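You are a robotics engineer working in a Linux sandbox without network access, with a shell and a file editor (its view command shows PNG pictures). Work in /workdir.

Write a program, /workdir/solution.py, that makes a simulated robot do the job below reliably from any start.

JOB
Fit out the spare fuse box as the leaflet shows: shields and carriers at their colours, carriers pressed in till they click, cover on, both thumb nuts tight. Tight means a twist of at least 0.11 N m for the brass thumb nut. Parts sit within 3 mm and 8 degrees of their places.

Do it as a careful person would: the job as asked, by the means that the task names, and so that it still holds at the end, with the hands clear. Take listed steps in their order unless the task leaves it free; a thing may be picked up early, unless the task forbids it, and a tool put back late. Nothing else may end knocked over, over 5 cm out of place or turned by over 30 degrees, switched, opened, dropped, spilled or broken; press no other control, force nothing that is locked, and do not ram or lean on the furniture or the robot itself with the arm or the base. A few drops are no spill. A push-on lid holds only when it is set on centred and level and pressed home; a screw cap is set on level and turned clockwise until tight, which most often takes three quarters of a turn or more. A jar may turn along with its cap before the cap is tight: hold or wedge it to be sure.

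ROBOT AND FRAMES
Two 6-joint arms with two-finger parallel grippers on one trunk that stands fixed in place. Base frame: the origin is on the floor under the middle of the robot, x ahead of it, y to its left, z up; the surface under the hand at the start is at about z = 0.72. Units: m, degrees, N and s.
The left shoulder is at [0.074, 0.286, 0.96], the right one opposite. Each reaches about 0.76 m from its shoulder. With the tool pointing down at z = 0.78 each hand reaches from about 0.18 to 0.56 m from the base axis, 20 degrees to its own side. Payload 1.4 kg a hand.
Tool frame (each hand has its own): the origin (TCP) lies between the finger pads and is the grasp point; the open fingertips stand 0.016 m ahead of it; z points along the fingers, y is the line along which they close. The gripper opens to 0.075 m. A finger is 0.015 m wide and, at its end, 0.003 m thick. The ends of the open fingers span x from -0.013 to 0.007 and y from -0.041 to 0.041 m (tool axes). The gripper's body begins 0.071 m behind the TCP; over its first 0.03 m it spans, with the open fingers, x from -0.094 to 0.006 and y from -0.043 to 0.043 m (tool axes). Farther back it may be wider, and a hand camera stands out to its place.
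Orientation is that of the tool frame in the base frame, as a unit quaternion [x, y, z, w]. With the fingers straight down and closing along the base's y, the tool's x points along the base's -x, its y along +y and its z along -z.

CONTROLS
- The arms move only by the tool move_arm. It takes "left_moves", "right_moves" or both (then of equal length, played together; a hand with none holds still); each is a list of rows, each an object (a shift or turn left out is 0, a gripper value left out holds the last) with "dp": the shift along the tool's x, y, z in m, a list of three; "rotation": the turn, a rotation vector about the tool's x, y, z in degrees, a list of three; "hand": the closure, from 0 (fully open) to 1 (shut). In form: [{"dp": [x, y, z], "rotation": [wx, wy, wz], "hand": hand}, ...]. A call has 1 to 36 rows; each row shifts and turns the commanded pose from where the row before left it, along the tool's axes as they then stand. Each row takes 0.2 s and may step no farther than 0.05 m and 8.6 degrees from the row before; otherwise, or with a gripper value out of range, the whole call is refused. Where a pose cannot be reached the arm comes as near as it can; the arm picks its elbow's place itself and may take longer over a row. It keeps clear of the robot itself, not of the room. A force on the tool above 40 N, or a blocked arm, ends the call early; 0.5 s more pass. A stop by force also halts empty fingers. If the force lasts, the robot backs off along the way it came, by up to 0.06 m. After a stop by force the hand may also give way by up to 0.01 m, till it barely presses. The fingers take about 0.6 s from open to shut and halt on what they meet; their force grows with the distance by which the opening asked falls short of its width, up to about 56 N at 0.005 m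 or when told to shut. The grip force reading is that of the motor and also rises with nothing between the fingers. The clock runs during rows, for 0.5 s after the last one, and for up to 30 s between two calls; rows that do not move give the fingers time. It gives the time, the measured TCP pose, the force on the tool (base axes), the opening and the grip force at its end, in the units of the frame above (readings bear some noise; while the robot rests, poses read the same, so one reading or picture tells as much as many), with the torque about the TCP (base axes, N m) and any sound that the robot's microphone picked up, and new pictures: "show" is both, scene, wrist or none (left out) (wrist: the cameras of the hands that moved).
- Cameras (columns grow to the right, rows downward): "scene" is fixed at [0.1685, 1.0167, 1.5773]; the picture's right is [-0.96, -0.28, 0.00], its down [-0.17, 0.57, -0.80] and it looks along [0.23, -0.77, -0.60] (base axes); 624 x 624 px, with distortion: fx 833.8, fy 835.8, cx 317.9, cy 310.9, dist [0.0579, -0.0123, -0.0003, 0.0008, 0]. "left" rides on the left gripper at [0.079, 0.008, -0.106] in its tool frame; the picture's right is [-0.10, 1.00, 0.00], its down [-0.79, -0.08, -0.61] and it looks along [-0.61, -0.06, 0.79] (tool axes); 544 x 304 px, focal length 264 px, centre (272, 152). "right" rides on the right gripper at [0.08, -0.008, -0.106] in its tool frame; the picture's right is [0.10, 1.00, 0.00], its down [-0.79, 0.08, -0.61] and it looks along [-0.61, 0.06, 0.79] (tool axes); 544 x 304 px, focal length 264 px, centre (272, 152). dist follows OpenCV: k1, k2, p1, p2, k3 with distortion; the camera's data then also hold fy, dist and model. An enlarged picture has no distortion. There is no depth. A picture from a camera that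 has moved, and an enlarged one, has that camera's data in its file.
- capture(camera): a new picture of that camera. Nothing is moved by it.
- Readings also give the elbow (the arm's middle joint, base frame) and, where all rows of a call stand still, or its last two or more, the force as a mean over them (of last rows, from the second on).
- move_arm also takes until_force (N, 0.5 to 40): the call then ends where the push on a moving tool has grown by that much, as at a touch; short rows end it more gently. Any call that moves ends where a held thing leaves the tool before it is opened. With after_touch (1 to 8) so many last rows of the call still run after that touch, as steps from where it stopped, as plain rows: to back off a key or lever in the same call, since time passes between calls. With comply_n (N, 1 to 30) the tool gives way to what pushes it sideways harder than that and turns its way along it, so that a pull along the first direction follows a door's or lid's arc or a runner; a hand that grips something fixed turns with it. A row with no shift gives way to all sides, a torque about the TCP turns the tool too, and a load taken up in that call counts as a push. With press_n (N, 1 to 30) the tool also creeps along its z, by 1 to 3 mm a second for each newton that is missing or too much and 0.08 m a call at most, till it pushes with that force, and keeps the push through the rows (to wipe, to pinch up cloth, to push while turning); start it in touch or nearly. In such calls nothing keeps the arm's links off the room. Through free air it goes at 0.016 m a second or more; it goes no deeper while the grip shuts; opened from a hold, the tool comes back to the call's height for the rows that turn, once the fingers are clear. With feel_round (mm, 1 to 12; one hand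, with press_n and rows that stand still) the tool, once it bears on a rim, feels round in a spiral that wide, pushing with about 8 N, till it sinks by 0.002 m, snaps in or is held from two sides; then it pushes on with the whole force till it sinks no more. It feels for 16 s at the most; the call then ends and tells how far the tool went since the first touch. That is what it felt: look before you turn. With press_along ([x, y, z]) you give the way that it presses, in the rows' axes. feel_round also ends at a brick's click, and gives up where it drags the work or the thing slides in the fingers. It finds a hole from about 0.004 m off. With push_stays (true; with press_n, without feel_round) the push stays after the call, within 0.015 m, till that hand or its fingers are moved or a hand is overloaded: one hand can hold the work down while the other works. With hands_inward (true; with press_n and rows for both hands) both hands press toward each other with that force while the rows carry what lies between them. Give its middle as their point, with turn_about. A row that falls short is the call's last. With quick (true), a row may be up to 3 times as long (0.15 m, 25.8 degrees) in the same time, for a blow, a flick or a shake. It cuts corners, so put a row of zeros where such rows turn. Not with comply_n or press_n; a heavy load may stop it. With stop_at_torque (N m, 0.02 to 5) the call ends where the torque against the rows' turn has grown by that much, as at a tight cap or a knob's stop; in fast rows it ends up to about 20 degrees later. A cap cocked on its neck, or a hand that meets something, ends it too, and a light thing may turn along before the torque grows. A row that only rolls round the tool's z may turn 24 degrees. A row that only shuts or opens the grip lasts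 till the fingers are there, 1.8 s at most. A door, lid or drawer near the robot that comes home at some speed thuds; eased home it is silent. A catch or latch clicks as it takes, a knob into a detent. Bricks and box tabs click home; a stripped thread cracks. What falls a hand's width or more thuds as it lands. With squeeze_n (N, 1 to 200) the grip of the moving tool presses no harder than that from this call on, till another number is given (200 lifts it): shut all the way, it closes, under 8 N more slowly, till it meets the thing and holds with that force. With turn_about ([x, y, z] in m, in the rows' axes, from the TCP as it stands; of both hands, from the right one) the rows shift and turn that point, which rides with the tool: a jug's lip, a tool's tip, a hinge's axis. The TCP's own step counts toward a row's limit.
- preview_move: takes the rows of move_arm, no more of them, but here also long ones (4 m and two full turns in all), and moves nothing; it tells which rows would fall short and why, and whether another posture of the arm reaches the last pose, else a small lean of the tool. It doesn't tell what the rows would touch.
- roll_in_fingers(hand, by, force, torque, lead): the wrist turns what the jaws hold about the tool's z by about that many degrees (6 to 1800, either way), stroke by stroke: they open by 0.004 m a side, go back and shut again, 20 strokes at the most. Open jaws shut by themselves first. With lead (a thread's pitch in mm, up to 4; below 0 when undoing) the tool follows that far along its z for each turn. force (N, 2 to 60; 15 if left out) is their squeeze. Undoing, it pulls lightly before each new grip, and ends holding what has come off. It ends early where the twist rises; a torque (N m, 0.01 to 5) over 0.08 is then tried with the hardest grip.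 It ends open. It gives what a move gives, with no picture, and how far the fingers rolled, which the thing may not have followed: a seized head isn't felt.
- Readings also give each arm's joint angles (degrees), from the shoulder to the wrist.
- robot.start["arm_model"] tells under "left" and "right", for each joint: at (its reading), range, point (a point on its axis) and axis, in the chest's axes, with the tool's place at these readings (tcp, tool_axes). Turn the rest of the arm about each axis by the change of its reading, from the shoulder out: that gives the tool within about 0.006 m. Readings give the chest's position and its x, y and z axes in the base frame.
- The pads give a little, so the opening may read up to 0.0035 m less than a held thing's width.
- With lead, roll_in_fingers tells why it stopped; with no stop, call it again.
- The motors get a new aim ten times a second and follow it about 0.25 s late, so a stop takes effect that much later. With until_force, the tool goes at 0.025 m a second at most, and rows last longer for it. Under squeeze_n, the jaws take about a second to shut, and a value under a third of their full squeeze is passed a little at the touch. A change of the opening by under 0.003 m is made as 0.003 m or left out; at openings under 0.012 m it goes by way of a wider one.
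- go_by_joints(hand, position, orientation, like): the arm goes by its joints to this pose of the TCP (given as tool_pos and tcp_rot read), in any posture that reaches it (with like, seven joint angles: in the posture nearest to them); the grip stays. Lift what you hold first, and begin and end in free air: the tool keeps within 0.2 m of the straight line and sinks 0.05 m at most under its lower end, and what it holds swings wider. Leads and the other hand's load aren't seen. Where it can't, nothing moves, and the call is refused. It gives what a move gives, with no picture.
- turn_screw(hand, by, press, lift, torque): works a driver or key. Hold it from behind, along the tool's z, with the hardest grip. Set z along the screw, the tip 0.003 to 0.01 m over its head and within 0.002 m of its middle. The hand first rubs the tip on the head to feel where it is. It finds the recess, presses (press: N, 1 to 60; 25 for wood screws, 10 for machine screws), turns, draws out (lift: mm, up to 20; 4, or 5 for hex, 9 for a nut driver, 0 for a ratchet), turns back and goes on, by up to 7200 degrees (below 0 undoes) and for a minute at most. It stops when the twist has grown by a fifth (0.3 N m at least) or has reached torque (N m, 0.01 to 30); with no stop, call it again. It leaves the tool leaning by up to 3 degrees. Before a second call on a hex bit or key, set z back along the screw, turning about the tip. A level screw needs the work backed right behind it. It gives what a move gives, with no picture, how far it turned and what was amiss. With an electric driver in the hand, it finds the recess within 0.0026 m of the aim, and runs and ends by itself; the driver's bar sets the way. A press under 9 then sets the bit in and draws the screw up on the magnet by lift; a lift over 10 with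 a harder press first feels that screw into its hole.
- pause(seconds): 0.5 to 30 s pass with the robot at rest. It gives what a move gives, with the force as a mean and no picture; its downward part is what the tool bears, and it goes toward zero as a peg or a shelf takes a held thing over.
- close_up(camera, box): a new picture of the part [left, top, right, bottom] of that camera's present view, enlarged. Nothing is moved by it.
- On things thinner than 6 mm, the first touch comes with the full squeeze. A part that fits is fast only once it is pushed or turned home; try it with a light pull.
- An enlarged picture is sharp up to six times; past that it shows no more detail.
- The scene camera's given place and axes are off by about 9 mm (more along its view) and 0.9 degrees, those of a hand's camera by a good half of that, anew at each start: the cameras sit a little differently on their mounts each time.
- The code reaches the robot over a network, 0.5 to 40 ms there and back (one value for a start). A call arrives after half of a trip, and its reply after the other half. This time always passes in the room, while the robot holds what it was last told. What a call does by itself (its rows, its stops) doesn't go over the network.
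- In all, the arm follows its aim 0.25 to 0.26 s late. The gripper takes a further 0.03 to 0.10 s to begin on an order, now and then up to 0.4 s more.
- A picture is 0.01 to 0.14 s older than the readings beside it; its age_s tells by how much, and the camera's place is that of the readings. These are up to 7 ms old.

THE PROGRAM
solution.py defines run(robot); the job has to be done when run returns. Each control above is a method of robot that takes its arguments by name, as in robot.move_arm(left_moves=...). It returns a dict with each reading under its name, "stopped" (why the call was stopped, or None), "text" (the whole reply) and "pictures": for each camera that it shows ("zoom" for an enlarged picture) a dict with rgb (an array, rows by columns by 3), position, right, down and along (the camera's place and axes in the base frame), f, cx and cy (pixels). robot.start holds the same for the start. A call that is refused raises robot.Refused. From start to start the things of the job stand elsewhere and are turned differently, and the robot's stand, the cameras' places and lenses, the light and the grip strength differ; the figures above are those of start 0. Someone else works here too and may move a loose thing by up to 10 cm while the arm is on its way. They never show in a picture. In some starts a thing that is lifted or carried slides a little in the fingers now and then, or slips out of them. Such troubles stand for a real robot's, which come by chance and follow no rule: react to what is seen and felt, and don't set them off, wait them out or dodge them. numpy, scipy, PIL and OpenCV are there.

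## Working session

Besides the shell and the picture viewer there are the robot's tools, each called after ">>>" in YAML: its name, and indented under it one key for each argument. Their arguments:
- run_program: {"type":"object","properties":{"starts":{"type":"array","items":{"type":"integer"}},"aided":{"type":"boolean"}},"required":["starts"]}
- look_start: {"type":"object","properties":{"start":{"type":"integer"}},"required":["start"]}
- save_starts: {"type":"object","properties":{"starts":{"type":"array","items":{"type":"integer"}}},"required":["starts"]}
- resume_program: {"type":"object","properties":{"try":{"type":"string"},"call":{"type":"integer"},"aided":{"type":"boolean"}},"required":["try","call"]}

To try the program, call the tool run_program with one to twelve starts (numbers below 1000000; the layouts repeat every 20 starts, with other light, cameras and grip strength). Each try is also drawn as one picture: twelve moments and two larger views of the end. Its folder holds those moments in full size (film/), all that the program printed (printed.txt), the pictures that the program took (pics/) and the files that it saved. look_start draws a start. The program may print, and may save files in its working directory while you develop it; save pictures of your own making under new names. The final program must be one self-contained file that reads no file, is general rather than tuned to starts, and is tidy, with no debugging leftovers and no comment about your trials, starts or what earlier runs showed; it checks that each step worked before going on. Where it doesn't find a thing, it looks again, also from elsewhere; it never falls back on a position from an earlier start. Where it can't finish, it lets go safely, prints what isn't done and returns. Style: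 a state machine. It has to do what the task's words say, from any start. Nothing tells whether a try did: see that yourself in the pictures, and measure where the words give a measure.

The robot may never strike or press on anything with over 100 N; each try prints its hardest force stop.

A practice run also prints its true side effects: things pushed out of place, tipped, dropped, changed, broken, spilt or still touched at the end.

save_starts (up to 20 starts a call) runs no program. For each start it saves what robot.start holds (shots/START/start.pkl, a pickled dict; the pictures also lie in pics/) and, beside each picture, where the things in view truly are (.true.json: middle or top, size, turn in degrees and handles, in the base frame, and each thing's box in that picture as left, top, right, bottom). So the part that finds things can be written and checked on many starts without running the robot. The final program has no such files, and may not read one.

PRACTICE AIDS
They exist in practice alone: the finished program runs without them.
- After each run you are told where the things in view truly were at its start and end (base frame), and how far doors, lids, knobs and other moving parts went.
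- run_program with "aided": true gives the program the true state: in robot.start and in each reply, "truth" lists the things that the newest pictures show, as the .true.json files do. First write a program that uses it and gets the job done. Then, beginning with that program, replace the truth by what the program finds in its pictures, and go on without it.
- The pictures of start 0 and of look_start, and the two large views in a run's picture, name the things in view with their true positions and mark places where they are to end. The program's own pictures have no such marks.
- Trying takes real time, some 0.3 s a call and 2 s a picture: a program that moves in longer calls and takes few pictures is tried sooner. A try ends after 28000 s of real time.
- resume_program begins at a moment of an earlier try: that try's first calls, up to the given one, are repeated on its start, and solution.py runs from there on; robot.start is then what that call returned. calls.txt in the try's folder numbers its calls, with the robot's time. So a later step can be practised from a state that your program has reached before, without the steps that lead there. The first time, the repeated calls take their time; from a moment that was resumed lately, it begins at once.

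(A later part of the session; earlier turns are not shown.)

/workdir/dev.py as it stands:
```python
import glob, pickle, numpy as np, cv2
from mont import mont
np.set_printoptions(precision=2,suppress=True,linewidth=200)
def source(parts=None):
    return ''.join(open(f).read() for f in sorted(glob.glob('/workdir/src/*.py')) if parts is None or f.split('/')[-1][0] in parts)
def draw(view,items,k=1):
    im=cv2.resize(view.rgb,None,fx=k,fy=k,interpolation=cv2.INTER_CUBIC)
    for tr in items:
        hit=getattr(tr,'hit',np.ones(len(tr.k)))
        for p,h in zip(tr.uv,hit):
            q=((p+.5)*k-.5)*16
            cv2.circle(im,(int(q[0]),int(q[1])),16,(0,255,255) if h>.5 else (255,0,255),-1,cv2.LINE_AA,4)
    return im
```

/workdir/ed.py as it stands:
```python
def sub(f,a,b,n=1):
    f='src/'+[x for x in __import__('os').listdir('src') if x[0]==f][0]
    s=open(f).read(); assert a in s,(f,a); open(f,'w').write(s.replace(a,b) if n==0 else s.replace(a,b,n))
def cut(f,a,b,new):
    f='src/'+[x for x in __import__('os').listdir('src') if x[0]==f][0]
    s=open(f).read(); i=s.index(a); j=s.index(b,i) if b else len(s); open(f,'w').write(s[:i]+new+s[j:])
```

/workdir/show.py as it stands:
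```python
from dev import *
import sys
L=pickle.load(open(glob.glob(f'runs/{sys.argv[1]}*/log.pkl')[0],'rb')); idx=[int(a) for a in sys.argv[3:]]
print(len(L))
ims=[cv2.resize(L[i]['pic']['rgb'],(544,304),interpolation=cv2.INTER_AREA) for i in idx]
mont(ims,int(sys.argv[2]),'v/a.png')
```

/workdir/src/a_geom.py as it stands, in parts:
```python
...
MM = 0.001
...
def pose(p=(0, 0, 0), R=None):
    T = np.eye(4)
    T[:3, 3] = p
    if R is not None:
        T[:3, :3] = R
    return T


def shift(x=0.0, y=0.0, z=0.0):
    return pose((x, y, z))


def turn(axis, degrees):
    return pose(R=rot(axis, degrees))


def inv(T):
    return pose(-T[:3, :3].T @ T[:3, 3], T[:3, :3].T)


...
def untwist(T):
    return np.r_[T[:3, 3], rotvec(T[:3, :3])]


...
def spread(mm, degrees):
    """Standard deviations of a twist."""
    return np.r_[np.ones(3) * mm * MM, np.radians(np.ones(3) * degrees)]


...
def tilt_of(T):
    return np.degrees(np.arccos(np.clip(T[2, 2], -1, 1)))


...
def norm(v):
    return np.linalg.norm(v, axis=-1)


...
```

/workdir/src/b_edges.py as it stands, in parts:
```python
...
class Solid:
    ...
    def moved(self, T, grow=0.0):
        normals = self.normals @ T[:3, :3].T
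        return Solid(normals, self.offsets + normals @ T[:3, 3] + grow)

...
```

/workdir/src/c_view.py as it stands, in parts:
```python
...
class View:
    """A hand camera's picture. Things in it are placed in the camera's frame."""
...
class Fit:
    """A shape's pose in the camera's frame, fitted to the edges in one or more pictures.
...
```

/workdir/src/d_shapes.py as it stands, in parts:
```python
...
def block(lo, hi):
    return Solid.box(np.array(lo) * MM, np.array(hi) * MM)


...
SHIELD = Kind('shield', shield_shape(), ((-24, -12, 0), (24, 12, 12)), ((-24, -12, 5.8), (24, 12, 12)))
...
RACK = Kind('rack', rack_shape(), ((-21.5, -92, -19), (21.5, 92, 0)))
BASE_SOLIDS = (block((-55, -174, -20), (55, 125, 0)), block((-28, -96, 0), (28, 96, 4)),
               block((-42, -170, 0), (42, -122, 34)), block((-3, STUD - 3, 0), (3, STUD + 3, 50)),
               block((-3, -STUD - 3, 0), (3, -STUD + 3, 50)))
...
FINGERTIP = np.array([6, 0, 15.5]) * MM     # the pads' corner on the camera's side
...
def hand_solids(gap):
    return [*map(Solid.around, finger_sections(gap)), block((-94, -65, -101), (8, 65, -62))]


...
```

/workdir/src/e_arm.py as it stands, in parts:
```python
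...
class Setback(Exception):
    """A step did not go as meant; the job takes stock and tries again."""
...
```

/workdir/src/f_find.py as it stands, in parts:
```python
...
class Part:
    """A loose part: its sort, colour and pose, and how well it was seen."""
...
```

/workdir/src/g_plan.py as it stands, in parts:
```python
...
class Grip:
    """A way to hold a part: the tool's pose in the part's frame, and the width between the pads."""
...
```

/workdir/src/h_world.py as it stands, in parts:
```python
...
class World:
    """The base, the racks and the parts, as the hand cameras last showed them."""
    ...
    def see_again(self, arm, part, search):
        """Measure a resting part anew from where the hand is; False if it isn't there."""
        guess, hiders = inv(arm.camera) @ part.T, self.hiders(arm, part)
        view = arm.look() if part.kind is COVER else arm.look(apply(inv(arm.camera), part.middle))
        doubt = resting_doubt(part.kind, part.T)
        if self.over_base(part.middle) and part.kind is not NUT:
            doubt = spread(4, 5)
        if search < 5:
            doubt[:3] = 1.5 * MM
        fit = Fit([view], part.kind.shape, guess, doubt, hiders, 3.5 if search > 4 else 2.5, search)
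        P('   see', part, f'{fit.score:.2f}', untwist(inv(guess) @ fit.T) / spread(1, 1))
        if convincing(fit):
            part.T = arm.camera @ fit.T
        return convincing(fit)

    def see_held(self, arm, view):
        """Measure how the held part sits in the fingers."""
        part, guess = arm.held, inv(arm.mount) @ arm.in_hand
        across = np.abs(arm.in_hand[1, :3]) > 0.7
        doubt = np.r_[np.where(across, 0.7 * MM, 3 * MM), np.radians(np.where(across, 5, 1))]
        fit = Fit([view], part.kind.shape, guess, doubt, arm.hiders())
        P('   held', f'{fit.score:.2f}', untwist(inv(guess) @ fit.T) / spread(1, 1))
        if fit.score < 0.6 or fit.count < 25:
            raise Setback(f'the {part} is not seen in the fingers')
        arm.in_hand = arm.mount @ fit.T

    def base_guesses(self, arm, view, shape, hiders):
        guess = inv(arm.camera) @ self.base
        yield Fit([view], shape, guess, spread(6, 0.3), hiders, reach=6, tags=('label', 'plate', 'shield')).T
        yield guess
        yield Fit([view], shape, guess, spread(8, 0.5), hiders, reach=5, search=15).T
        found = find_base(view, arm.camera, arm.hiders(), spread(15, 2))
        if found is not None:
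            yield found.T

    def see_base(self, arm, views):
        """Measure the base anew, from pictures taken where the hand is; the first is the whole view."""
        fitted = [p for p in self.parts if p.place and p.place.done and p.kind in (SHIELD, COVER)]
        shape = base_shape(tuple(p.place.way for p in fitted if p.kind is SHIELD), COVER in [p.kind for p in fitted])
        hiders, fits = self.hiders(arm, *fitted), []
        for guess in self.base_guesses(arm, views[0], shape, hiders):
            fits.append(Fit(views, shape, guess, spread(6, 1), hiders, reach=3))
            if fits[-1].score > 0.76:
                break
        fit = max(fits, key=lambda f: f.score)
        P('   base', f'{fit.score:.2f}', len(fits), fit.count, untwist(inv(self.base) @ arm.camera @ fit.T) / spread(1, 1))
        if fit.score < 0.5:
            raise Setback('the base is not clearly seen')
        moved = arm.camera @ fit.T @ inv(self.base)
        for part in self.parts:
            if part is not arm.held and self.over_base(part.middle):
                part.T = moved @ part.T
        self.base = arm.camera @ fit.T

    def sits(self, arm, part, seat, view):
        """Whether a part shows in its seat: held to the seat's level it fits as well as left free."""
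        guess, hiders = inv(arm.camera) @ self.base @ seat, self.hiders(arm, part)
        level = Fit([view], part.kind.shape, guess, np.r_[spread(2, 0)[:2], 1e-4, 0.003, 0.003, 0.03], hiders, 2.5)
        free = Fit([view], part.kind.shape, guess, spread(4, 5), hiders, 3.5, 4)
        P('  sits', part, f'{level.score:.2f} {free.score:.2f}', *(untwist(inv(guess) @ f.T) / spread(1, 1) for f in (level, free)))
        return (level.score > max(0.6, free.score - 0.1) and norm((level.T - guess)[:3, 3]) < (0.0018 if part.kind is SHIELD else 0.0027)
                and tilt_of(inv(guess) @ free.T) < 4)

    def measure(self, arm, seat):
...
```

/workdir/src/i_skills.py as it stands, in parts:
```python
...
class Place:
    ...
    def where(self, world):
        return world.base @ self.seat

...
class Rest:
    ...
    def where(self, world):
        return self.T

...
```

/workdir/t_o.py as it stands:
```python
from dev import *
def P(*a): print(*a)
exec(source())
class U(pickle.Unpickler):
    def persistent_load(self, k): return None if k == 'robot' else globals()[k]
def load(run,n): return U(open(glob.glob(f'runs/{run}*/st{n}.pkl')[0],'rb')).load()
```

View /workdir/v/a.png

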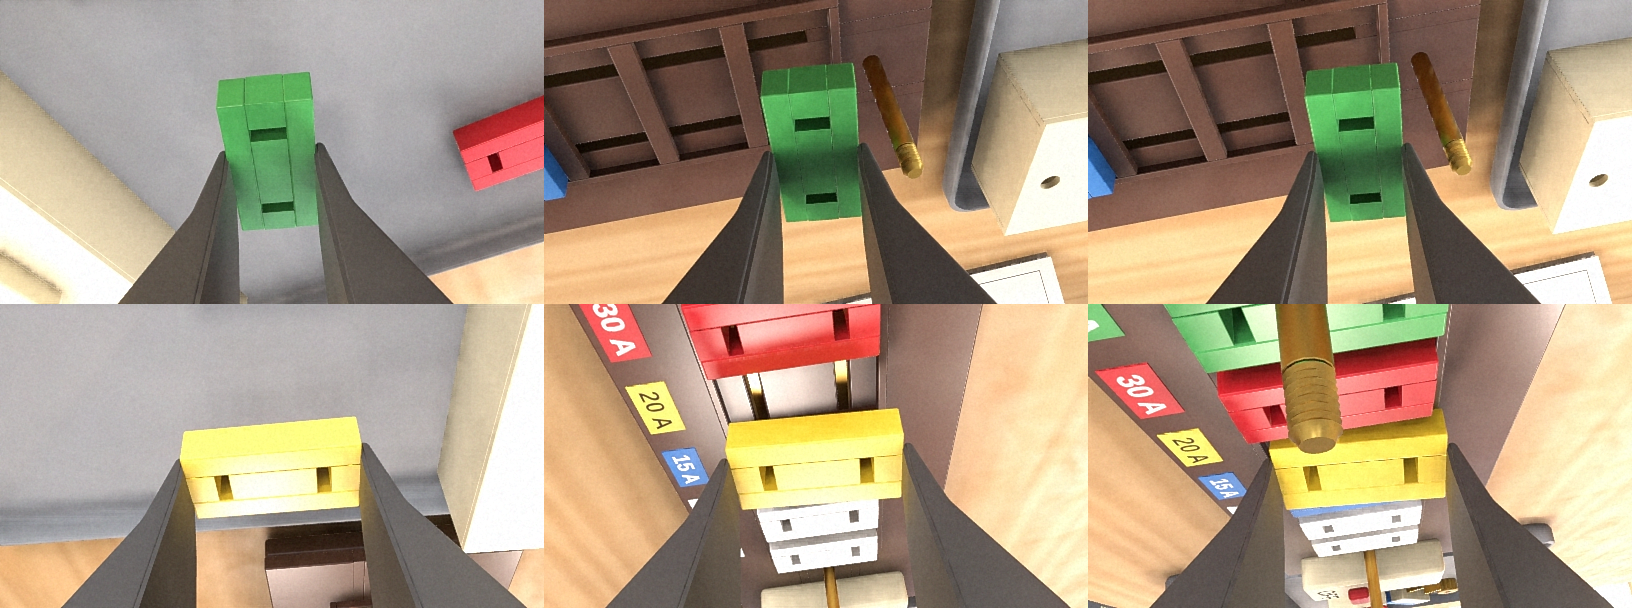

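```bash
cd /workdir && python3 - <<'EOF'
from ed import *
cut('h','    def see_held(','    def base_guesses','''    def see_held(self, arm, view):
        """Measure how the held part sits in the fingers; it may have slid or pivoted there."""
        part, back = arm.held, inv(arm.mount)
        across = np.abs(arm.in_hand[1, :3]) > 0.7
        doubt = np.r_[np.where(across, 0.7 * MM, 3 * MM), np.radians(np.where(across, 5, 1))]
        slides = [shift(x * MM, 0, z * MM) for z in (0, 3, -3, 6, 9) for x in (0, 4, -4)]
        pivots = [pose(FINGERTIP) @ turn(Y, angle) @ pose(-FINGERTIP) for angle in (15, -15, 30, -30)]
        fits = []
        for change in slides + pivots:
            fits.append(Fit([view], part.kind.shape, back @ change @ arm.in_hand, doubt, arm.hiders()))
            if fits[0].score > 0.77:
                break
        fit = max(fits, key=lambda fit: fit.score + 0.03 * (fit is fits[0]))
        P('   held', f'{fit.score:.2f}', untwist(inv(back @ arm.in_hand) @ fit.T) / spread(1, 1), fits.index(fit))
        if fit.score < 0.6 or fit.count < 25:
            raise Setback(f'the {part} is not seen in the fingers')
        arm.in_hand = arm.mount @ fit.T

''')
sub('h',"if fit.score < 0.5:\n            raise Setback('the base","if fit.score < 0.57:\n            raise Setback('the base")
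EOF
cat > t_h.py <<'EOF'
from t_o import *
import sys,copy,time
run=sys.argv[1]; L=pickle.load(open(f'runs/{run}/log.pkl','rb'))
class A:
    def hiders(s): return [x.moved(inv(s.mount),0.5*MM) for x in hand_solids(s.gap)]
kind=globals()[sys.argv[2]]; part=Part(kind,'x',np.eye(4))
a=A(); a.held=part; a.in_hand=inv(Grip(part,int(sys.argv[3]),int(sys.argv[4])).T)
for i in map(int,sys.argv[5:]):
    e=L[i]; a.mount=e['mount']; a.gap=e['gap']; t=time.time(); print(i,end='')
    try: World().see_held(a,View(e['pic']))
    except Setback as x: print(x)
    print('      ',time.time()-t)
EOF
python3 t_h.py 038_start4 SHIELD 0 10 66 67 68 69;  python3 t_h.py 038_start4 SHIELD 270 10 107 108 110 112 114
```

```text
66   held 0.84 [-0.16 -0.05 -1.08  0.14  0.41  0.02] 0
       0.016947031021118164
67   held 0.85 [-0.68  0.03 -3.1  -0.32 -0.89 -0.06] 12
       0.16483807563781738
68   held 0.85 [-0.04 -0.01  0.04 -0.06  0.04 -0.03] 0
       0.011094093322753906
69   held 0.85 [ 0.06 -0.   -0.06  0.05 -0.02 -0.02] 0
       0.012787342071533203
107   held 0.81 [-0.06 -0.57  0.82  2.8  -0.05 -0.06] 0
       0.01541280746459961
108   held 0.84 [-0.05 -0.89 -4.13 -3.94  0.14 -0.16] 1
       0.16263771057128906
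110   held 0.83 [-0.1  -0.19 -0.32  0.51  0.36 -0.23] 0
       0.011868953704833984
112   held 0.76 [ 0.01  0.71  0.64  0.48 -0.03  0.  ] 0
       0.1626598834991455
114   held 0.75 [ 0.02 -0.04 -0.02 -0.08 -0.1   0.12] 0
       0.1569216251373291
```

```bash
cd /workdir && cat > t_s.py <<'EOF'
from t_o import *
import sys,copy,re
_P=P
def P(*a):
    global last; last=a
class A:
    held=None
    def hiders(s): return [x.moved(inv(s.mount),0.5*MM) for x in hand_solids(s.gap)]
def edge(axis,pt,ang,slide): return pose(np.array(slide)*MM)@pose(np.array(pt)*MM)@turn(axis,ang)@pose(-np.array(pt)*MM)
modes={'ok':np.eye(4),'x+':edge(X,(0,-12,0),9.6,(0,1,0)),'x-':edge(X,(0,12,0),-9.6,(0,-1,0)),'y+':edge(Y,(24,0,0),4.8,(-1,0,0)),'y-':edge(Y,(-24,0,0),-4.8,(1,0,0)),'t+':shift(.0015,0,.004),'t-':shift(-.0015,0,.004),'s+':shift(0,.0015,.004),'s-':shift(0,-.0015,.004)}
for run in sys.argv[1:]:
    L=pickle.load(open(f'runs/{run}/log.pkl','rb'))
    sts=sorted(int(re.findall(r'st(\d+)',f.split('/')[-1])[0]) for f in glob.glob(f'runs/{run}/st*.pkl'))
    for n in sts:
        job=load(run,n); w=job.world
        if job.part is None or job.part.kind is not SHIELD or not isinstance(job.part.place,Place): continue
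        arm=job.arm
        ks=[i for i,e in enumerate(L) if np.allclose(e['camera'],arm.camera,atol=2e-4) and not e['zoom']]
        if not ks: continue
        k=ks[0]; part=job.part; part.place.done=False
        vs=[View(L[k]['pic']),View(L[k+1]['pic'])]
        w.see_base(arm,vs)
        print(run,n,part,end=': ')
        for name,M in modes.items():
            r=w.sits(arm,part,part.place.seat@inv(M),vs[1])
            print(name,'YES' if r else 'no',last[2],'%.1f'%norm(last[3][:3]),'t%.0f'%norm(last[4][3:5]),end=' | ')
        print()
EOF
python3 t_s.py 038_start4 038_start11 038_start13
```

```text
   base 0.80 1 801 [ 0.    0.   -0.   -0.   -0.   -0.01]
038_start4 69 white shield:   sits white shield 0.74 0.83 [-0.16  0.46  0.07 -0.1  -0.22 -0.05] [-2.32  1.03  2.2  -0.42  0.52 -0.23]Traceback (most recent call last):
  File "/workdir/t_s.py", line 26, in <module>
    print(name,'YES' if r else 'no',last[2],'%.1f'%norm(last[3][:3]),'t%.0f'%norm(last[4][3:5]),end=' | ')
                                    ^^^^
NameError: name 'last' is not defined. Did you mean: 'list'?
```

```bash
cd /workdir && sed -i 's/^_P=P$/import t_o/; s/^class A:/t_o.P=P\nclass A:/' t_s.py && python3 t_s.py 038_start4 038_start11 038_start13
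```

```text
038_start4 69 white shield: ok YES 0.74 0.83 0.5 t1 | x+ no 0.54 0.82 1.9 t7 | x- no 0.48 0.83 2.2 t10 | y+ no 0.58 0.83 1.1 t5 | y- no 0.51 0.83 0.5 t4 | t+ no 0.39 0.83 1.4 t1 | t- no 0.48 0.83 1.8 t1 | s+ no 0.40 0.83 1.6 t1 | s- no 0.47 0.83 3.6 t1 | 
038_start4 95 white shield: ok YES 0.78 0.79 0.1 t3 | x+ no 0.65 0.79 2.0 t9 | x- no 0.53 0.78 2.1 t10 | y+ no 0.63 0.79 2.1 t7 | y- no 0.61 0.79 0.4 t2 | t+ no 0.50 0.79 0.6 t3 | t- no 0.58 0.79 2.4 t3 | s+ no 0.55 0.79 2.8 t3 | s- no 0.55 0.79 3.3 t3 | 
038_start4 124 blue shield: ok YES 0.76 0.80 0.3 t2 | x+ no 0.62 0.79 1.4 t9 | x- no 0.49 0.77 1.6 t13 | y+ no 0.61 0.79 1.7 t6 | y- no 0.59 0.80 0.4 t3 | t+ no 0.53 0.80 0.6 t2 | t- no 0.62 0.79 1.1 t2 | s+ no 0.61 0.80 2.7 t2 | s- no 0.61 0.80 3.1 t2 | 
038_start4 183 green shield: ok YES 0.81 0.81 0.2 t0 | x+ no 0.53 0.81 1.7 t9 | x- no 0.67 0.81 1.8 t9 | y+ no 0.63 0.81 2.1 t5 | y- no 0.63 0.81 0.3 t5 | t+ no 0.52 0.81 0.5 t0 | t- no 0.68 0.81 1.6 t0 | s+ no 0.67 0.81 3.5 t0 | s- no 0.68 0.81 3.4 t0 | 
038_start4 214 red shield: ok YES 0.80 0.82 0.7 t1 | x+ no 0.46 0.82 1.4 t9 | x- no 0.66 0.82 1.1 t10 | y+ no 0.60 0.82 1.7 t6 | y- no 0.64 0.82 0.6 t4 | t+ no 0.43 0.82 0.6 t1 | t- no 0.60 0.82 1.2 t1 | s+ no 0.59 0.82 2.8 t1 | s- no 0.61 0.82 3.2 t1 | 
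038_start4 420 yellow shield: ok YES 0.74 0.82 0.3 t2 | x+ no 0.62 0.82 1.2 t11 | x- no 0.69 0.82 1.4 t7 | y+ no 0.71 0.82 1.6 t5 | y- no 0.65 0.82 1.6 t5 | t+ no 0.63 0.82 3.7 t2 | t- no 0.63 0.82 3.0 t2 | s+ no 0.40 0.82 1.6 t2 | s- no 0.63 0.82 1.6 t2 | 
038_start11 70 white shield: ok YES 0.82 0.82 0.4 t0 | x+ no 0.67 0.82 1.6 t10 | x- no 0.52 0.82 1.7 t10 | y+ no 0.65 0.82 1.5 t4 | y- no 0.65 0.82 0.6 t5 | t+ no 0.51 0.82 0.8 t0 | t- no 0.61 0.82 0.9 t0 | s+ no 0.61 0.82 2.0 t0 | s- no 0.61 0.82 3.0 t0 | 
038_start11 72 white shield: ok no 0.00 0.00 0.0 t0 | x+ no 0.00 0.00 0.0 t0 | x- no 0.00 0.00 0.0 t0 | y+ no 0.00 0.00 0.0 t0 | y- no 0.00 0.00 0.0 t0 | t+ no 0.00 0.00 0.0 t0 | t- no 0.00 0.00 0.0 t0 | s+ no 0.00 0.00 0.0 t0 | s- no 0.00 0.00 0.0 t0 | 
038_start11 98 white shield: ok YES 0.81 0.82 0.5 t1 | x+ no 0.66 0.81 1.2 t9 | x- no 0.48 0.82 1.2 t10 | y+ no 0.66 0.82 1.5 t4 | y- no 0.66 0.81 0.3 t6 | t+ no 0.56 0.81 0.5 t1 | t- no 0.63 0.82 0.5 t1 | s+ no 0.64 0.82 2.3 t1 | s- no 0.64 0.82 2.6 t1 | 
038_start11 127 blue shield: ok YES 0.81 0.81 0.6 t0 | x+ no 0.66 0.81 2.1 t9 | x- no 0.51 0.81 2.2 t10 | y+ no 0.62 0.81 1.9 t4 | y- no 0.64 0.81 0.9 t5 | t+ no 0.53 0.81 1.2 t0 | t- no 0.59 0.81 1.5 t0 | s+ no 0.59 0.81 2.3 t0 | s- no 0.58 0.81 3.5 t0 | 
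038_start11 156 green shield: ok YES 0.81 0.81 0.6 t0 | x+ no 0.53 0.81 1.2 t9 | x- no 0.68 0.81 1.1 t9 | y+ no 0.62 0.81 1.5 t5 | y- no 0.65 0.81 0.5 t5 | t+ no 0.54 0.81 0.4 t0 | t- no 0.66 0.81 0.9 t0 | s+ no 0.66 0.81 2.9 t0 | s- no 0.66 0.81 2.7 t0 | 
038_start11 190 red shield: ok YES 0.82 0.82 0.3 t0 | x+ no 0.52 0.82 1.2 t9 | x- no 0.65 0.82 1.4 t10 | y+ no 0.61 0.82 1.6 t5 | y- no 0.64 0.82 0.4 t5 | t+ no 0.55 0.82 0.6 t0 | t- no 0.62 0.82 1.1 t0 | s+ no 0.61 0.82 3.1 t0 | s- no 0.61 0.82 2.7 t0 | 
038_start11 283 yellow shield: ok YES 0.75 0.76 0.7 t1 | x+ no 0.59 0.76 2.6 t10 | x- no 0.67 0.76 1.7 t9 | y+ no 0.72 0.76 1.5 t5 | y- no 0.62 0.76 1.9 t5 | t+ no 0.63 0.76 3.5 t1 | t- no 0.61 0.76 2.4 t1 | s+ no 0.34 0.76 0.6 t1 | s- no 0.61 0.76 1.2 t1 | Traceback (most recent call last):
  File "/workdir/t_s.py", line 23, in <module>
    w.see_base(arm,vs)
    ~~~~~~~~~~^^^^^^^^
  File "<string>", line 1387, in see_base
t_o.Setback: the base is not clearly seen
```

```bash
cd /workdir && grep -h 'sits yellow shield' runs/03*/log.txt; sed -n 182,215p runs/038_start11/log.txt | cut -c1-130; python3 - <<'EOF'
import pickle
for r in (4,11):
  L=pickle.load(open(f'/workdir/runs/038_start{r}/log.pkl','rb'))
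  print([i for i,e in enumerate(L[:220]) if abs(e['gap']-.053)<.002])
EOF
```

```text
  sits yellow shield 0.73 0.84 [-0.47 -0.18  0.02  0.06 -0.    0.15] [ 0.05  1.19 -1.23  3.89 -2.05 -0.53]
  sits yellow shield 0.73 0.81 [0.02 0.2  0.01 0.08 0.   0.13] [ 0.59  1.66 -1.4   3.9  -2.19 -0.75]
  sits yellow shield 0.75 0.76 [ 0.29  0.33  0.01  0.1  -0.01 -0.25] [ 0.45  0.73 -0.36  1.14 -0.58 -0.45]
  sits yellow shield 0.85 0.85 [-0.18 -0.71 -0.08 -0.08 -0.   -0.22] [-0.01 -1.28 -1.04 -0.74 -0.73  0.09]
  sits yellow shield 0.72 0.66 [-0.46 -0.44 -0.03 -0.01 -0.02 -0.14] [-1.36  1.81  2.85  1.66  4.41 -3.19]
  sits yellow shield 0.72 0.74 [-0.21 -0.44 -0.04  0.01  0.01 -0.16] [-1.48  3.96  5.29  3.3   6.19 -4.45]
  sits yellow shield 0.72 0.74 [-0.31 -0.33 -0.04 -0.   -0.02 -0.07] [-1.59  4.03  5.24  3.3   6.66 -4.66]
  sits yellow shield 0.74 0.82 [-0.45  0.54 -0.02 -0.01  0.    0.21] [-0.23  1.55 -0.94  1.63 -0.87 -0.24]
== yellow shield -> yellow shield in way 4 left 2.5 90 10 1
# pick 247.9
   see yellow shield 0.86 [-0.56 -1.52  3.07 -0.1  -0.11 -0.21]
   off [-0.58 -0.86 46.15]
   see yellow shield 0.85 [ 0.09  0.45 -0.12 -0.84 -0.02 -0.07]
   off [-1.23  1.17 13.3 ]
   see yellow shield 0.84 [ 0.31  1.84  0.45 -0.99  0.14 -0.09]
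   off [-3.78  0.94  0.08]
   see yellow shield 0.83 [-0.89 -0.24  1.23 -0.26 -0.01 -0.07]
   off [-0.86  0.6  -0.11]
   gap 0.0476 0.048 23.4
   held 0.84 [ 0.12 -0.03  0.09 -0.14 -0.19  0.01]
# fit 264.9
   held 0.85 [ 0.09  0.11 -0.14  0.77 -0.12 -0.15]
   base 0.79 1 468 [-1.11 -1.54 -1.49  0.07 -0.27 -0.4 ]
  corner [ 1.45  0.84 23.68] [-8.02 -3.71  0.08]
   held 0.85 [ 0.04  0.35 -0.18  2.37 -0.13 -0.1 ]
   base 0.72 3 404 [ 0.35  1.42  0.13 -0.17 -0.    0.2 ]
  corner [3.16 2.8  8.07] [-6.44 -4.61 -0.54]
   held 0.85 [ 0.02  0.02 -0.02  0.04 -0.1  -0.11]
   base 0.78 1 325 [-0.19  0.65 -0.48 -0.04  0.02  0.18]
  corner [4.42 3.79 1.7 ] [-8.76 -5.02 -0.69]
   held 0.85 [ 0.03  0.05 -0.05  0.04 -0.1  -0.05]
   base 0.76 1 368 [ 0.64  0.22  1.56  0.03 -0.13 -0.03]
  corner [ 0.25 -0.74 -0.2 ] [-9.25 -5.48 -0.56]
# check 286.7
   base 0.70 3 549 [ 0.66 -1.26  0.16 -0.04  0.2  -0.1 ]
  sits yellow shield 0.73 0.84 [-0.47 -0.18  0.02  0.06 -0.    0.15] [ 0.05  1.19 -1.23  3.89 -2.05 -0.53]
   see yellow shield 0.84 [-0.39  1.   -4.82 13.04  3.49 -0.32]
!! the yellow shield in way 4 does not sit well
# recover 286.7
# choose 290.3
@ call 222
== yellow shield -> yellow shield in way 4 left 2.7 270 10 1
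[144, 158, 159, 160, 175, 176, 177, 191, 192, 193, 210, 211]
[112, 113, 114, 130, 131, 132, 145, 146]
```

```bash
cd /workdir && python3 - <<'EOF'
import pickle
for r,idx in ((4,(159,176,192,211)),(11,(113,131,146))):
  L=pickle.load(open(f'/workdir/runs/038_start{r}/log.pkl','rb'))
  for i in idx:
    t=L[i]['truth']
    print(r,i,[x for x in (t if isinstance(t,list) else t.values()) if 'yellow' in str(x) and 'shield' in str(x)])
EOF
python3 show.py 038_start11 2 112 113 131 146
```

```text
4 159 [{'name': 'yellow fuse shield', 'centre': [0.448, 0.01, 0.746], 'size': [0.024, 0.048, 0.012], 'yaw': -90.0, 'tilt': 0, 'foot_top_z': [0.74, 0.752]}]
4 176 [{'name': 'yellow fuse shield', 'centre': [0.448, 0.011, 0.746], 'size': [0.024, 0.048, 0.012], 'yaw': -90.0, 'tilt': 0, 'foot_top_z': [0.74, 0.752]}]
4 192 [{'name': 'yellow fuse shield', 'centre': [0.448, 0.011, 0.746], 'size': [0.024, 0.048, 0.012], 'yaw': -90.0, 'tilt': 0, 'foot_top_z': [0.74, 0.752]}]
4 211 [{'name': 'yellow fuse shield', 'centre': [0.448, 0.011, 0.746], 'size': [0.024, 0.048, 0.012], 'yaw': -90.0, 'tilt': 0, 'foot_top_z': [0.74, 0.752]}]
11 113 [{'name': 'yellow fuse shield', 'centre': [0.51, 0.115, 0.746], 'size': [0.024, 0.048, 0.012], 'yaw': 82.0, 'tilt': 0, 'foot_top_z': [0.74, 0.752]}]
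11 131 [{'name': 'yellow fuse shield', 'centre': [0.51, 0.115, 0.746], 'size': [0.024, 0.048, 0.012], 'yaw': -98.0, 'tilt': 0, 'foot_top_z': [0.74, 0.752]}]
11 146 [{'name': 'yellow fuse shield', 'centre': [0.51, 0.115, 0.746], 'size': [0.024, 0.048, 0.012], 'yaw': -98.0, 'tilt': 0, 'foot_top_z': [0.74, 0.752]}]
429
```

View /workdir/v/a.png

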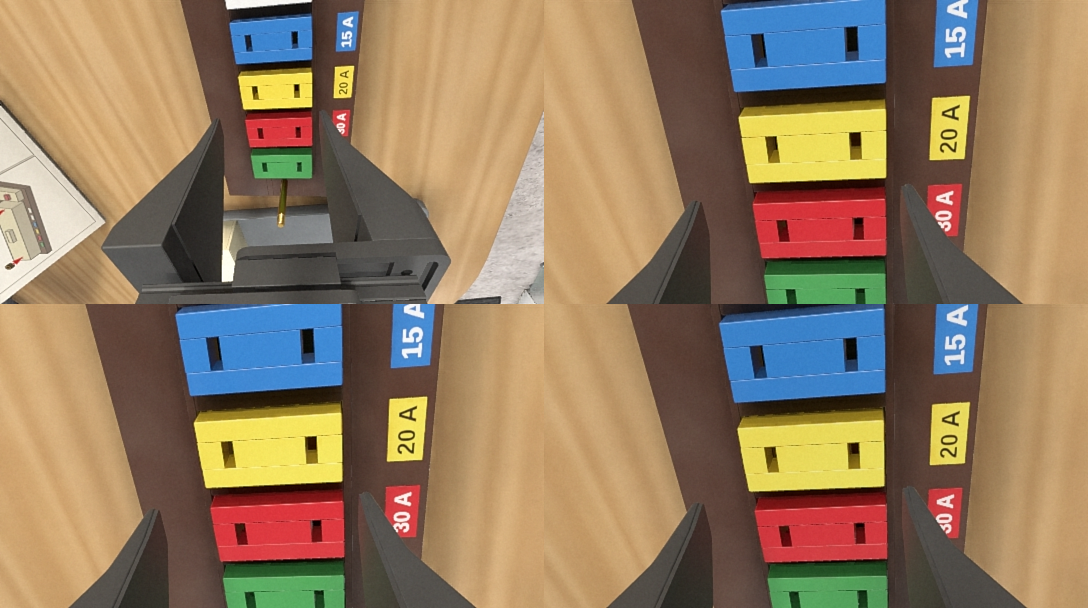

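```bash
cd /workdir && python3 - <<'EOF'
from ed import *
sub('h',"""        guess, hiders = inv(arm.camera) @ self.base @ seat, self.hiders(arm, part)
""","""        guess = inv(arm.camera) @ self.base @ seat
        hiders = self.hiders(arm, part) + [FRAME.moved(guess)] * (part.kind is SHIELD)
""")
sub('h',"""        return (level.score > max(0.6, free.score - 0.1) and norm((level.T - guess)[:3, 3]) < (0.0018 if part.kind is SHIELD else 0.0027)
                and tilt_of(inv(guess) @ free.T) < 4)
""","""        slack = 0.1 if tilt_of(inv(guess) @ free.T) < 4 else 0.03
        play = 0.0018 if part.kind is SHIELD else 0.0027
        return level.score > max(0.6, free.score - slack) and norm((level.T - guess)[:3, 3]) < play
""")
sub('d',"""BASE_SOLIDS = (block((-55, -174, -20), (55, 125, 0)), block((-28, -96, 0), (28, 96, 4)),
""","""FRAME = block((-28, -96, -1), (28, 96, 4))      # the ribs round the shields' pockets
BASE_SOLIDS = (block((-55, -174, -20), (55, 125, 0)), FRAME,
""")
sub('h',"""            doubt = spread(4, 5)
""","""            doubt, hiders = spread(4, 5), hiders + [FRAME.moved(inv(arm.camera) @ self.base)]
""")
EOF
sed -i 's/        w.see_base(arm,vs)/        try: w.see_base(arm,vs)\n        except Setback: continue/' t_s.py; python3 t_s.py 038_start4 038_start11 038_start13
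```

```text
038_start4 69 white shield: ok YES 0.79 0.82 0.7 t1 | x+ no 0.55 0.83 2.0 t9 | x- no 0.46 0.83 1.9 t10 | y+ no 0.51 0.83 2.5 t5 | y- no 0.44 0.83 0.9 t4 | t+ no 0.35 0.83 1.5 t1 | t- no 0.47 0.83 2.1 t1 | s+ no 0.36 0.83 2.3 t1 | s- no 0.36 0.83 0.7 t1 | 
038_start4 95 white shield: ok YES 0.83 0.79 0.1 t3 | x+ no 0.70 0.79 1.9 t9 | x- no 0.52 0.77 1.6 t13 | y+ no 0.63 0.79 2.1 t7 | y- no 0.59 0.79 0.7 t5 | t+ no 0.44 0.77 0.8 t4 | t- no 0.56 0.78 1.4 t4 | s+ no 0.56 0.77 2.8 t4 | s- no 0.56 0.77 3.4 t4 | 
038_start4 124 blue shield: ok YES 0.78 0.82 0.4 t2 | x+ no 0.65 0.80 1.4 t9 | x- no 0.53 0.79 1.3 t11 | y+ no 0.59 0.79 1.8 t6 | y- no 0.53 0.82 0.3 t5 | t+ no 0.44 0.78 0.7 t4 | t- no 0.62 0.78 1.2 t4 | s+ no 0.59 0.78 2.7 t4 | s- no 0.60 0.78 3.3 t4 | 
038_start4 183 green shield: ok YES 0.86 0.86 0.2 t0 | x+ no 0.58 0.85 1.8 t9 | x- no 0.71 0.86 1.7 t9 | y+ no 0.65 0.81 2.1 t5 | y- no 0.66 0.86 0.5 t5 | t+ no 0.50 0.81 0.3 t0 | t- YES 0.72 0.81 1.6 t0 | s+ no 0.72 0.81 3.5 t0 | s- no 0.72 0.81 3.4 t0 | 
038_start4 214 red shield: ok YES 0.85 0.86 0.7 t0 | x+ no 0.53 0.84 1.5 t9 | x- no 0.70 0.84 1.1 t9 | y+ no 0.63 0.82 1.7 t6 | y- no 0.62 0.86 0.5 t4 | t+ no 0.40 0.82 1.4 t1 | t- no 0.64 0.82 1.1 t1 | s+ no 0.63 0.82 2.9 t1 | s- no 0.64 0.82 3.0 t1 | 
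038_start4 420 yellow shield: ok YES 0.86 0.87 0.3 t1 | x+ no 0.60 0.87 0.9 t10 | x- no 0.65 0.87 1.3 t9 | y+ no 0.76 0.86 1.4 t5 | y- no 0.69 0.87 1.4 t4 | t+ no 0.62 0.87 3.4 t1 | t- no 0.62 0.87 2.8 t1 | s+ no 0.41 0.79 1.6 t1 | s- no 0.62 0.87 1.4 t1 | 
038_start11 70 white shield: ok YES 0.85 0.85 0.4 t1 | x+ no 0.71 0.84 1.6 t10 | x- no 0.51 0.84 1.2 t9 | y+ no 0.66 0.84 1.6 t4 | y- no 0.61 0.85 0.6 t5 | t+ no 0.48 0.84 1.0 t0 | t- no 0.62 0.84 1.2 t0 | s+ no 0.61 0.84 2.0 t0 | s- no 0.61 0.84 3.2 t0 | 
038_start11 72 white shield: ok no 0.00 0.00 0.0 t0 | x+ no 0.00 0.00 0.0 t0 | x- no 0.00 0.00 0.0 t0 | y+ no 0.00 0.00 0.0 t0 | y- no 0.00 0.00 0.0 t0 | t+ no 0.00 0.00 0.0 t0 | t- no 0.00 0.00 0.0 t0 | s+ no 0.00 0.00 0.0 t0 | s- no 0.00 0.00 0.0 t0 | 
038_start11 98 white shield: ok YES 0.85 0.86 0.6 t1 | x+ no 0.71 0.85 1.2 t9 | x- no 0.53 0.84 1.3 t9 | y+ no 0.66 0.84 1.5 t4 | y- no 0.61 0.86 0.1 t5 | t+ no 0.46 0.84 1.5 t1 | t- no 0.62 0.84 0.6 t1 | s+ no 0.62 0.84 2.3 t1 | s- no 0.62 0.84 2.7 t1 | 
038_start11 127 blue shield: ok YES 0.84 0.84 0.6 t0 | x+ no 0.71 0.83 2.0 t9 | x- no 0.49 0.83 1.3 t9 | y+ no 0.64 0.81 2.0 t5 | y- no 0.61 0.84 1.0 t5 | t+ no 0.46 0.81 1.9 t0 | t- no 0.63 0.81 1.7 t0 | s+ no 0.63 0.81 2.4 t0 | s- no 0.63 0.81 3.7 t0 | 
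038_start11 156 green shield: ok YES 0.86 0.86 0.6 t0 | x+ no 0.64 0.86 1.2 t9 | x- no 0.71 0.86 1.1 t9 | y+ no 0.65 0.81 1.6 t5 | y- no 0.65 0.86 0.3 t5 | t+ no 0.51 0.81 1.3 t0 | t- no 0.67 0.81 0.8 t0 | s+ no 0.67 0.81 2.8 t0 | s- no 0.67 0.81 2.7 t0 | 
038_start11 190 red shield: ok YES 0.86 0.86 0.3 t0 | x+ no 0.64 0.85 1.3 t9 | x- no 0.69 0.85 1.4 t10 | y+ no 0.64 0.82 1.7 t5 | y- no 0.64 0.86 0.1 t5 | t+ no 0.51 0.82 1.4 t0 | t- no 0.66 0.82 1.1 t0 | s+ no 0.65 0.82 3.1 t0 | s- no 0.65 0.82 2.7 t0 | 
038_start11 283 yellow shield: ok YES 0.86 0.87 0.7 t0 | x+ no 0.59 0.87 1.0 t10 | x- no 0.65 0.86 1.6 t9 | y+ no 0.82 0.86 1.4 t5 | y- no 0.65 0.86 1.5 t4 | t+ no 0.65 0.82 3.7 t1 | t- no 0.64 0.82 2.3 t1 | s+ no 0.40 0.82 0.5 t1 | s- no 0.65 0.82 1.7 t1 | 
038_start11 294 yellow shield: ok no 0.00 0.00 0.0 t0 | x+ no 0.00 0.00 0.0 t0 | x- no 0.00 0.00 0.0 t0 | y+ no 0.00 0.00 0.0 t0 | y- no 0.00 0.00 0.0 t0 | t+ no 0.00 0.00 0.0 t0 | t- no 0.00 0.00 0.0 t0 | s+ no 0.00 0.00 0.0 t0 | s- no 0.00 0.00 0.0 t0 | 
038_start13 70 white shield: ok YES 0.84 0.84 0.5 t0 | x+ no 0.71 0.83 1.5 t9 | x- no 0.49 0.83 2.0 t9 | y+ no 0.64 0.81 1.8 t4 | y- no 0.60 0.84 0.1 t5 | t+ no 0.42 0.81 0.3 t1 | t- no 0.63 0.82 1.4 t1 | s+ no 0.63 0.81 3.0 t1 | s- no 0.63 0.81 3.3 t1 | 
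038_start13 96 white shield: ok YES 0.85 0.85 0.4 t0 | x+ no 0.71 0.84 1.6 t9 | x- no 0.50 0.85 1.9 t9 | y+ no 0.64 0.80 1.8 t4 | y- no 0.60 0.85 0.2 t5 | t+ no 0.46 0.80 0.3 t1 | t- no 0.66 0.81 1.4 t1 | s+ no 0.63 0.81 2.9 t1 | s- no 0.64 0.80 3.3 t1 | 
038_start13 127 blue shield: ok YES 0.85 0.85 0.4 t1 | x+ no 0.69 0.84 1.4 t10 | x- no 0.50 0.85 1.7 t9 | y+ no 0.65 0.84 1.7 t4 | y- no 0.63 0.85 0.1 t5 | t+ no 0.45 0.84 1.5 t1 | t- no 0.63 0.84 0.9 t1 | s+ no 0.63 0.84 2.5 t1 | s- no 0.63 0.84 3.0 t1 | 
038_start13 159 green shield: ok YES 0.86 0.86 0.7 t0 | x+ no 0.62 0.86 1.3 t9 | x- no 0.71 0.86 1.2 t10 | y+ no 0.65 0.82 1.7 t5 | y- no 0.64 0.86 0.4 t5 | t+ no 0.45 0.81 1.5 t1 | t- YES 0.72 0.82 1.2 t0 | s+ no 0.72 0.82 3.1 t0 | s- no 0.72 0.82 3.0 t0 | 
038_start13 185 red shield: ok YES 0.86 0.86 0.2 t0 | x+ no 0.55 0.84 1.6 t9 | x- no 0.70 0.84 1.8 t9 | y+ no 0.63 0.81 2.1 t5 | y- no 0.60 0.86 0.5 t4 | t+ no 0.46 0.81 1.0 t0 | t- no 0.58 0.81 1.7 t0 | s+ no 0.57 0.81 3.7 t0 | s- no 0.57 0.81 2.9 t0 | 
038_start13 211 yellow shield: ok YES 0.86 0.86 0.7 t0 | x+ no 0.69 0.86 1.5 t9 | x- no 0.61 0.86 0.4 t10 | y+ no 0.80 0.86 1.6 t4 | y- no 0.74 0.86 1.7 t5 | t+ no 0.66 0.86 3.0 t0 | t- no 0.66 0.86 3.2 t0 | s+ no 0.66 0.86 1.2 t0 | s- no 0.37 0.86 0.7 t0 | 
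```

```bash
cd /workdir && python3 - <<'EOF'
from ed import *
sub('h',"slack = 0.1 if tilt_of(inv(guess) @ free.T) < 4 else 0.03","slack = 0.08 if tilt_of(inv(guess) @ free.T) < 4 else 0.02")
EOF
for r in 037_start0 038_start4 038_start11; do grep -B4 -E 'stroke.* 0\.[2-5]' runs/$r/log.txt | grep -e 'nut at' -e stroke | cut -c1-140; done; grep -A12 '== brass' runs/038_start4/log.txt runs/037_start0/log.txt -h | grep -v '^#' | cut -c1-100
```

```text
  stroke 9 80 -120 [0.07 0.04 0.08 0.03 0.07 0.04 0.05 0.04 0.03 0.06 0.08 0.06]
   off [ 1.02 -1.3   0.11] nut at [ 0.29 -1.18  1.53]
  stroke 10 80 -120 [0.06 0.05 0.03 0.05 0.11 0.36 0.41]
   off [ -2.47   0.01 -13.49] nut at [ 0.14 -1.39  2.26]
   off [0.25 0.27 0.65] nut at [ 0.14 -1.39  2.26]
  stroke 0 80 -120 [0.23 0.43 0.46]
   off [ 3.87 -3.92 -1.58] nut at [-0.03  0.51  0.43]
   off [0.01 1.27 0.07] nut at [-0.03  0.51  0.43]
  stroke 10 130 -70 [0.06 0.05 0.07 0.   0.06 0.1  0.06 0.3  0.41]
  stroke 9 80 -120 [0.05 0.05 0.05 0.06 0.04 0.02 0.03 0.03 0.02]
   off [ 1.86 -0.88 -1.62] nut at [-0.62 -0.47  1.17]
  stroke 10 80 -120 [0.05 0.04 0.01 0.07 0.07 0.09 0.12 0.4 ]
   off [ 3.01 -1.68 -3.33] nut at [-0.67 -0.57  0.83]
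   off [ 0.26 -1.59 -1.62] nut at [-0.67 -0.57  0.83]
  stroke 11 80 -120 [0.01 0.41 0.26]
   off [ 2.29  0.87 -1.91] nut at [-0.42  0.49  0.58]
   off [-0.48 -0.96 -1.29] nut at [-0.42  0.49  0.58]
  stroke 10 130 -70 [ 0.05  0.06  0.06  0.05 -0.01  0.41  0.36]
   off [-0.92 -1.02 -2.85] nut at [-0.59 -2.55  2.67]
   off [-0.17 -1.66 -2.16] nut at [-0.59 -2.55  2.67]
   off [-1.32  1.92  1.03] nut at [-0.59 -2.55  2.67]
  stroke 11 100 -100 [-0.02  0.29  0.24]
== brass nut -> brass nut right 2.8 0 28 0
   see brass nut 0.77 [-1.64  2.92  1.2  -0.02 -1.39  0.07]
   off [ 0.47 -2.8  46.58]
   see brass nut 0.73 [-0.53  0.51 -0.36 -0.86 -0.02  0.13]
   off [ 0.18 -1.58 15.65]
   see brass nut 0.78 [-1.94 -0.61  0.92  0.28  2.38 -0.01]
   off [ 0.97 -0.54 -2.37]
   see brass nut 0.76 [-0.89 -0.37  0.66  0.27  0.87 -0.12]
   off [ 2.31 -0.58  0.85]
   gap 0.0189 0.02 40.1
   held 0.80 [ 2.07 -0.29 -0.88 -0.81 -0.55  0.03]
--
== brass nut -> brass nut left 0.5 0 10 0
   see brass nut 0.80 [-3.13  0.08 -1.21 -0.7  -0.09 -0.17]
   off [ 3.23 -2.38 53.  ]
   see brass nut 0.77 [ 0.4   1.3  -1.25  0.1   0.45 -0.  ]
   off [ 1.4  -2.29 18.96]
   see brass nut 0.78 [ 1.2   0.16 -1.11  0.44 -0.27  0.1 ]
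   off [-0.62  0.04  1.1 ]
   gap 0.0189 0.02 40.2
   held 0.80 [ 1.36 -0.04 -1.39  1.   -0.45  0.  ]
   held 0.78 [ 0.06  0.11 -0.05 -0.56 -0.2   0.  ]
   base 0.79 1 538 [-3.83  1.42 -1.43  0.46  1.46  1.  ]
--
== brass nut -> brass nut right 0.9 0 10 0
   see brass nut 0.80 [-0.38  3.4   1.73  0.31 -1.64  0.09]
   off [ 2.23 -2.79 50.59]
   see brass nut 0.81 [-0.35  0.43 -1.02 -0.49 -0.62  0.03]
   off [ 1.85 -1.52 15.8 ]
   see brass nut 0.76 [ 0.03 -0.46 -0.22  0.46 -0.07  0.02]
   off [ 0.48 -0.66  0.88]
   gap 0.0183 0.02 40.3
   held 0.75 [ 0.44 -0.01 -0.75  0.02 -0.65 -0.  ]
   held 0.76 [-0.99 -0.04  0.64 -0.51  4.42  0.  ]
   base 0.81 1 438 [-0.38 -4.1   0.01 -0.45  0.27 -0.01]
--
== brass nut -> brass nut right 2.9 0 28 0
   see brass nut 0.77 [-0.96  0.21  1.02 -0.24 -1.25  0.07]
   off [-0.92 -0.11 46.07]
   see brass nut 0.74 [-0.48 -1.41 -0.41 -1.23  0.39  0.08]
   off [-1.48 -1.16 13.72]
   see brass nut 0.78 [-0.99  1.19  0.47  0.15  1.79  0.01]
   off [-1.56 -2.47 -1.99]
   see brass nut 0.78 [-1.29  0.05  0.97  0.67  0.84  0.02]
   off [ 4.12 -1.36  2.09]
   see brass nut 0.78 [-0.63 -0.84  0.14 -0.01  0.37  0.01]
   off [ 1.98 -0.08  1.6 ]
   gap 0.0173 0.02 38.6
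--
== brass nut -> brass nut left 0.6 0 10 0
   see brass nut 0.78 [-3.59 -0.8  -0.58 -0.27  0.19 -0.12]
   off [ 5.82  0.51 53.03]
   see brass nut 0.76 [-2.23 -0.75 -0.35  0.21  0.8   0.04]
   off [ 3.66  0.78 16.76]
   see brass nut 0.77 [0.01 0.31 0.23 0.45 0.49 0.06]
   off [ 3.02  0.79 16.41]
   see brass nut 0.75 [-0.1  -0.51 -0.61  0.15 -0.09  0.07]
   off [-0.13  1.12  0.39]
   gap 0.0175 0.02 39.4
   held 0.81 [ 3.84 -0.04 -3.41  0.57 -2.66  0.  ]
--
== brass nut -> brass nut right 1.2 0 10 0
   see brass nut 0.78 [ 0.16  1.43  2.28  0.19 -1.63  0.11]
   off [ 0.64 -1.29 47.64]
   see brass nut 0.78 [ 0.1   0.18 -0.81 -0.76 -0.71 -0.03]
   off [ 0.97 -1.86 17.46]
   see brass nut 0.79 [ 0.22  0.3  -0.58 -0.03 -0.24  0.06]
   off [ 0.56 -1.33  0.67]
   gap 0.0186 0.02 42.9
   held 0.79 [ 0.73 -0.07 -1.   -0.18 -0.12 -0.  ]
   held 0.76 [-1.37 -0.11  1.11 -0.01  4.2   0.  ]
   base 0.79 1 491 [-0.06 -2.28 -1.   -0.47  0.16  0.3 ]
```

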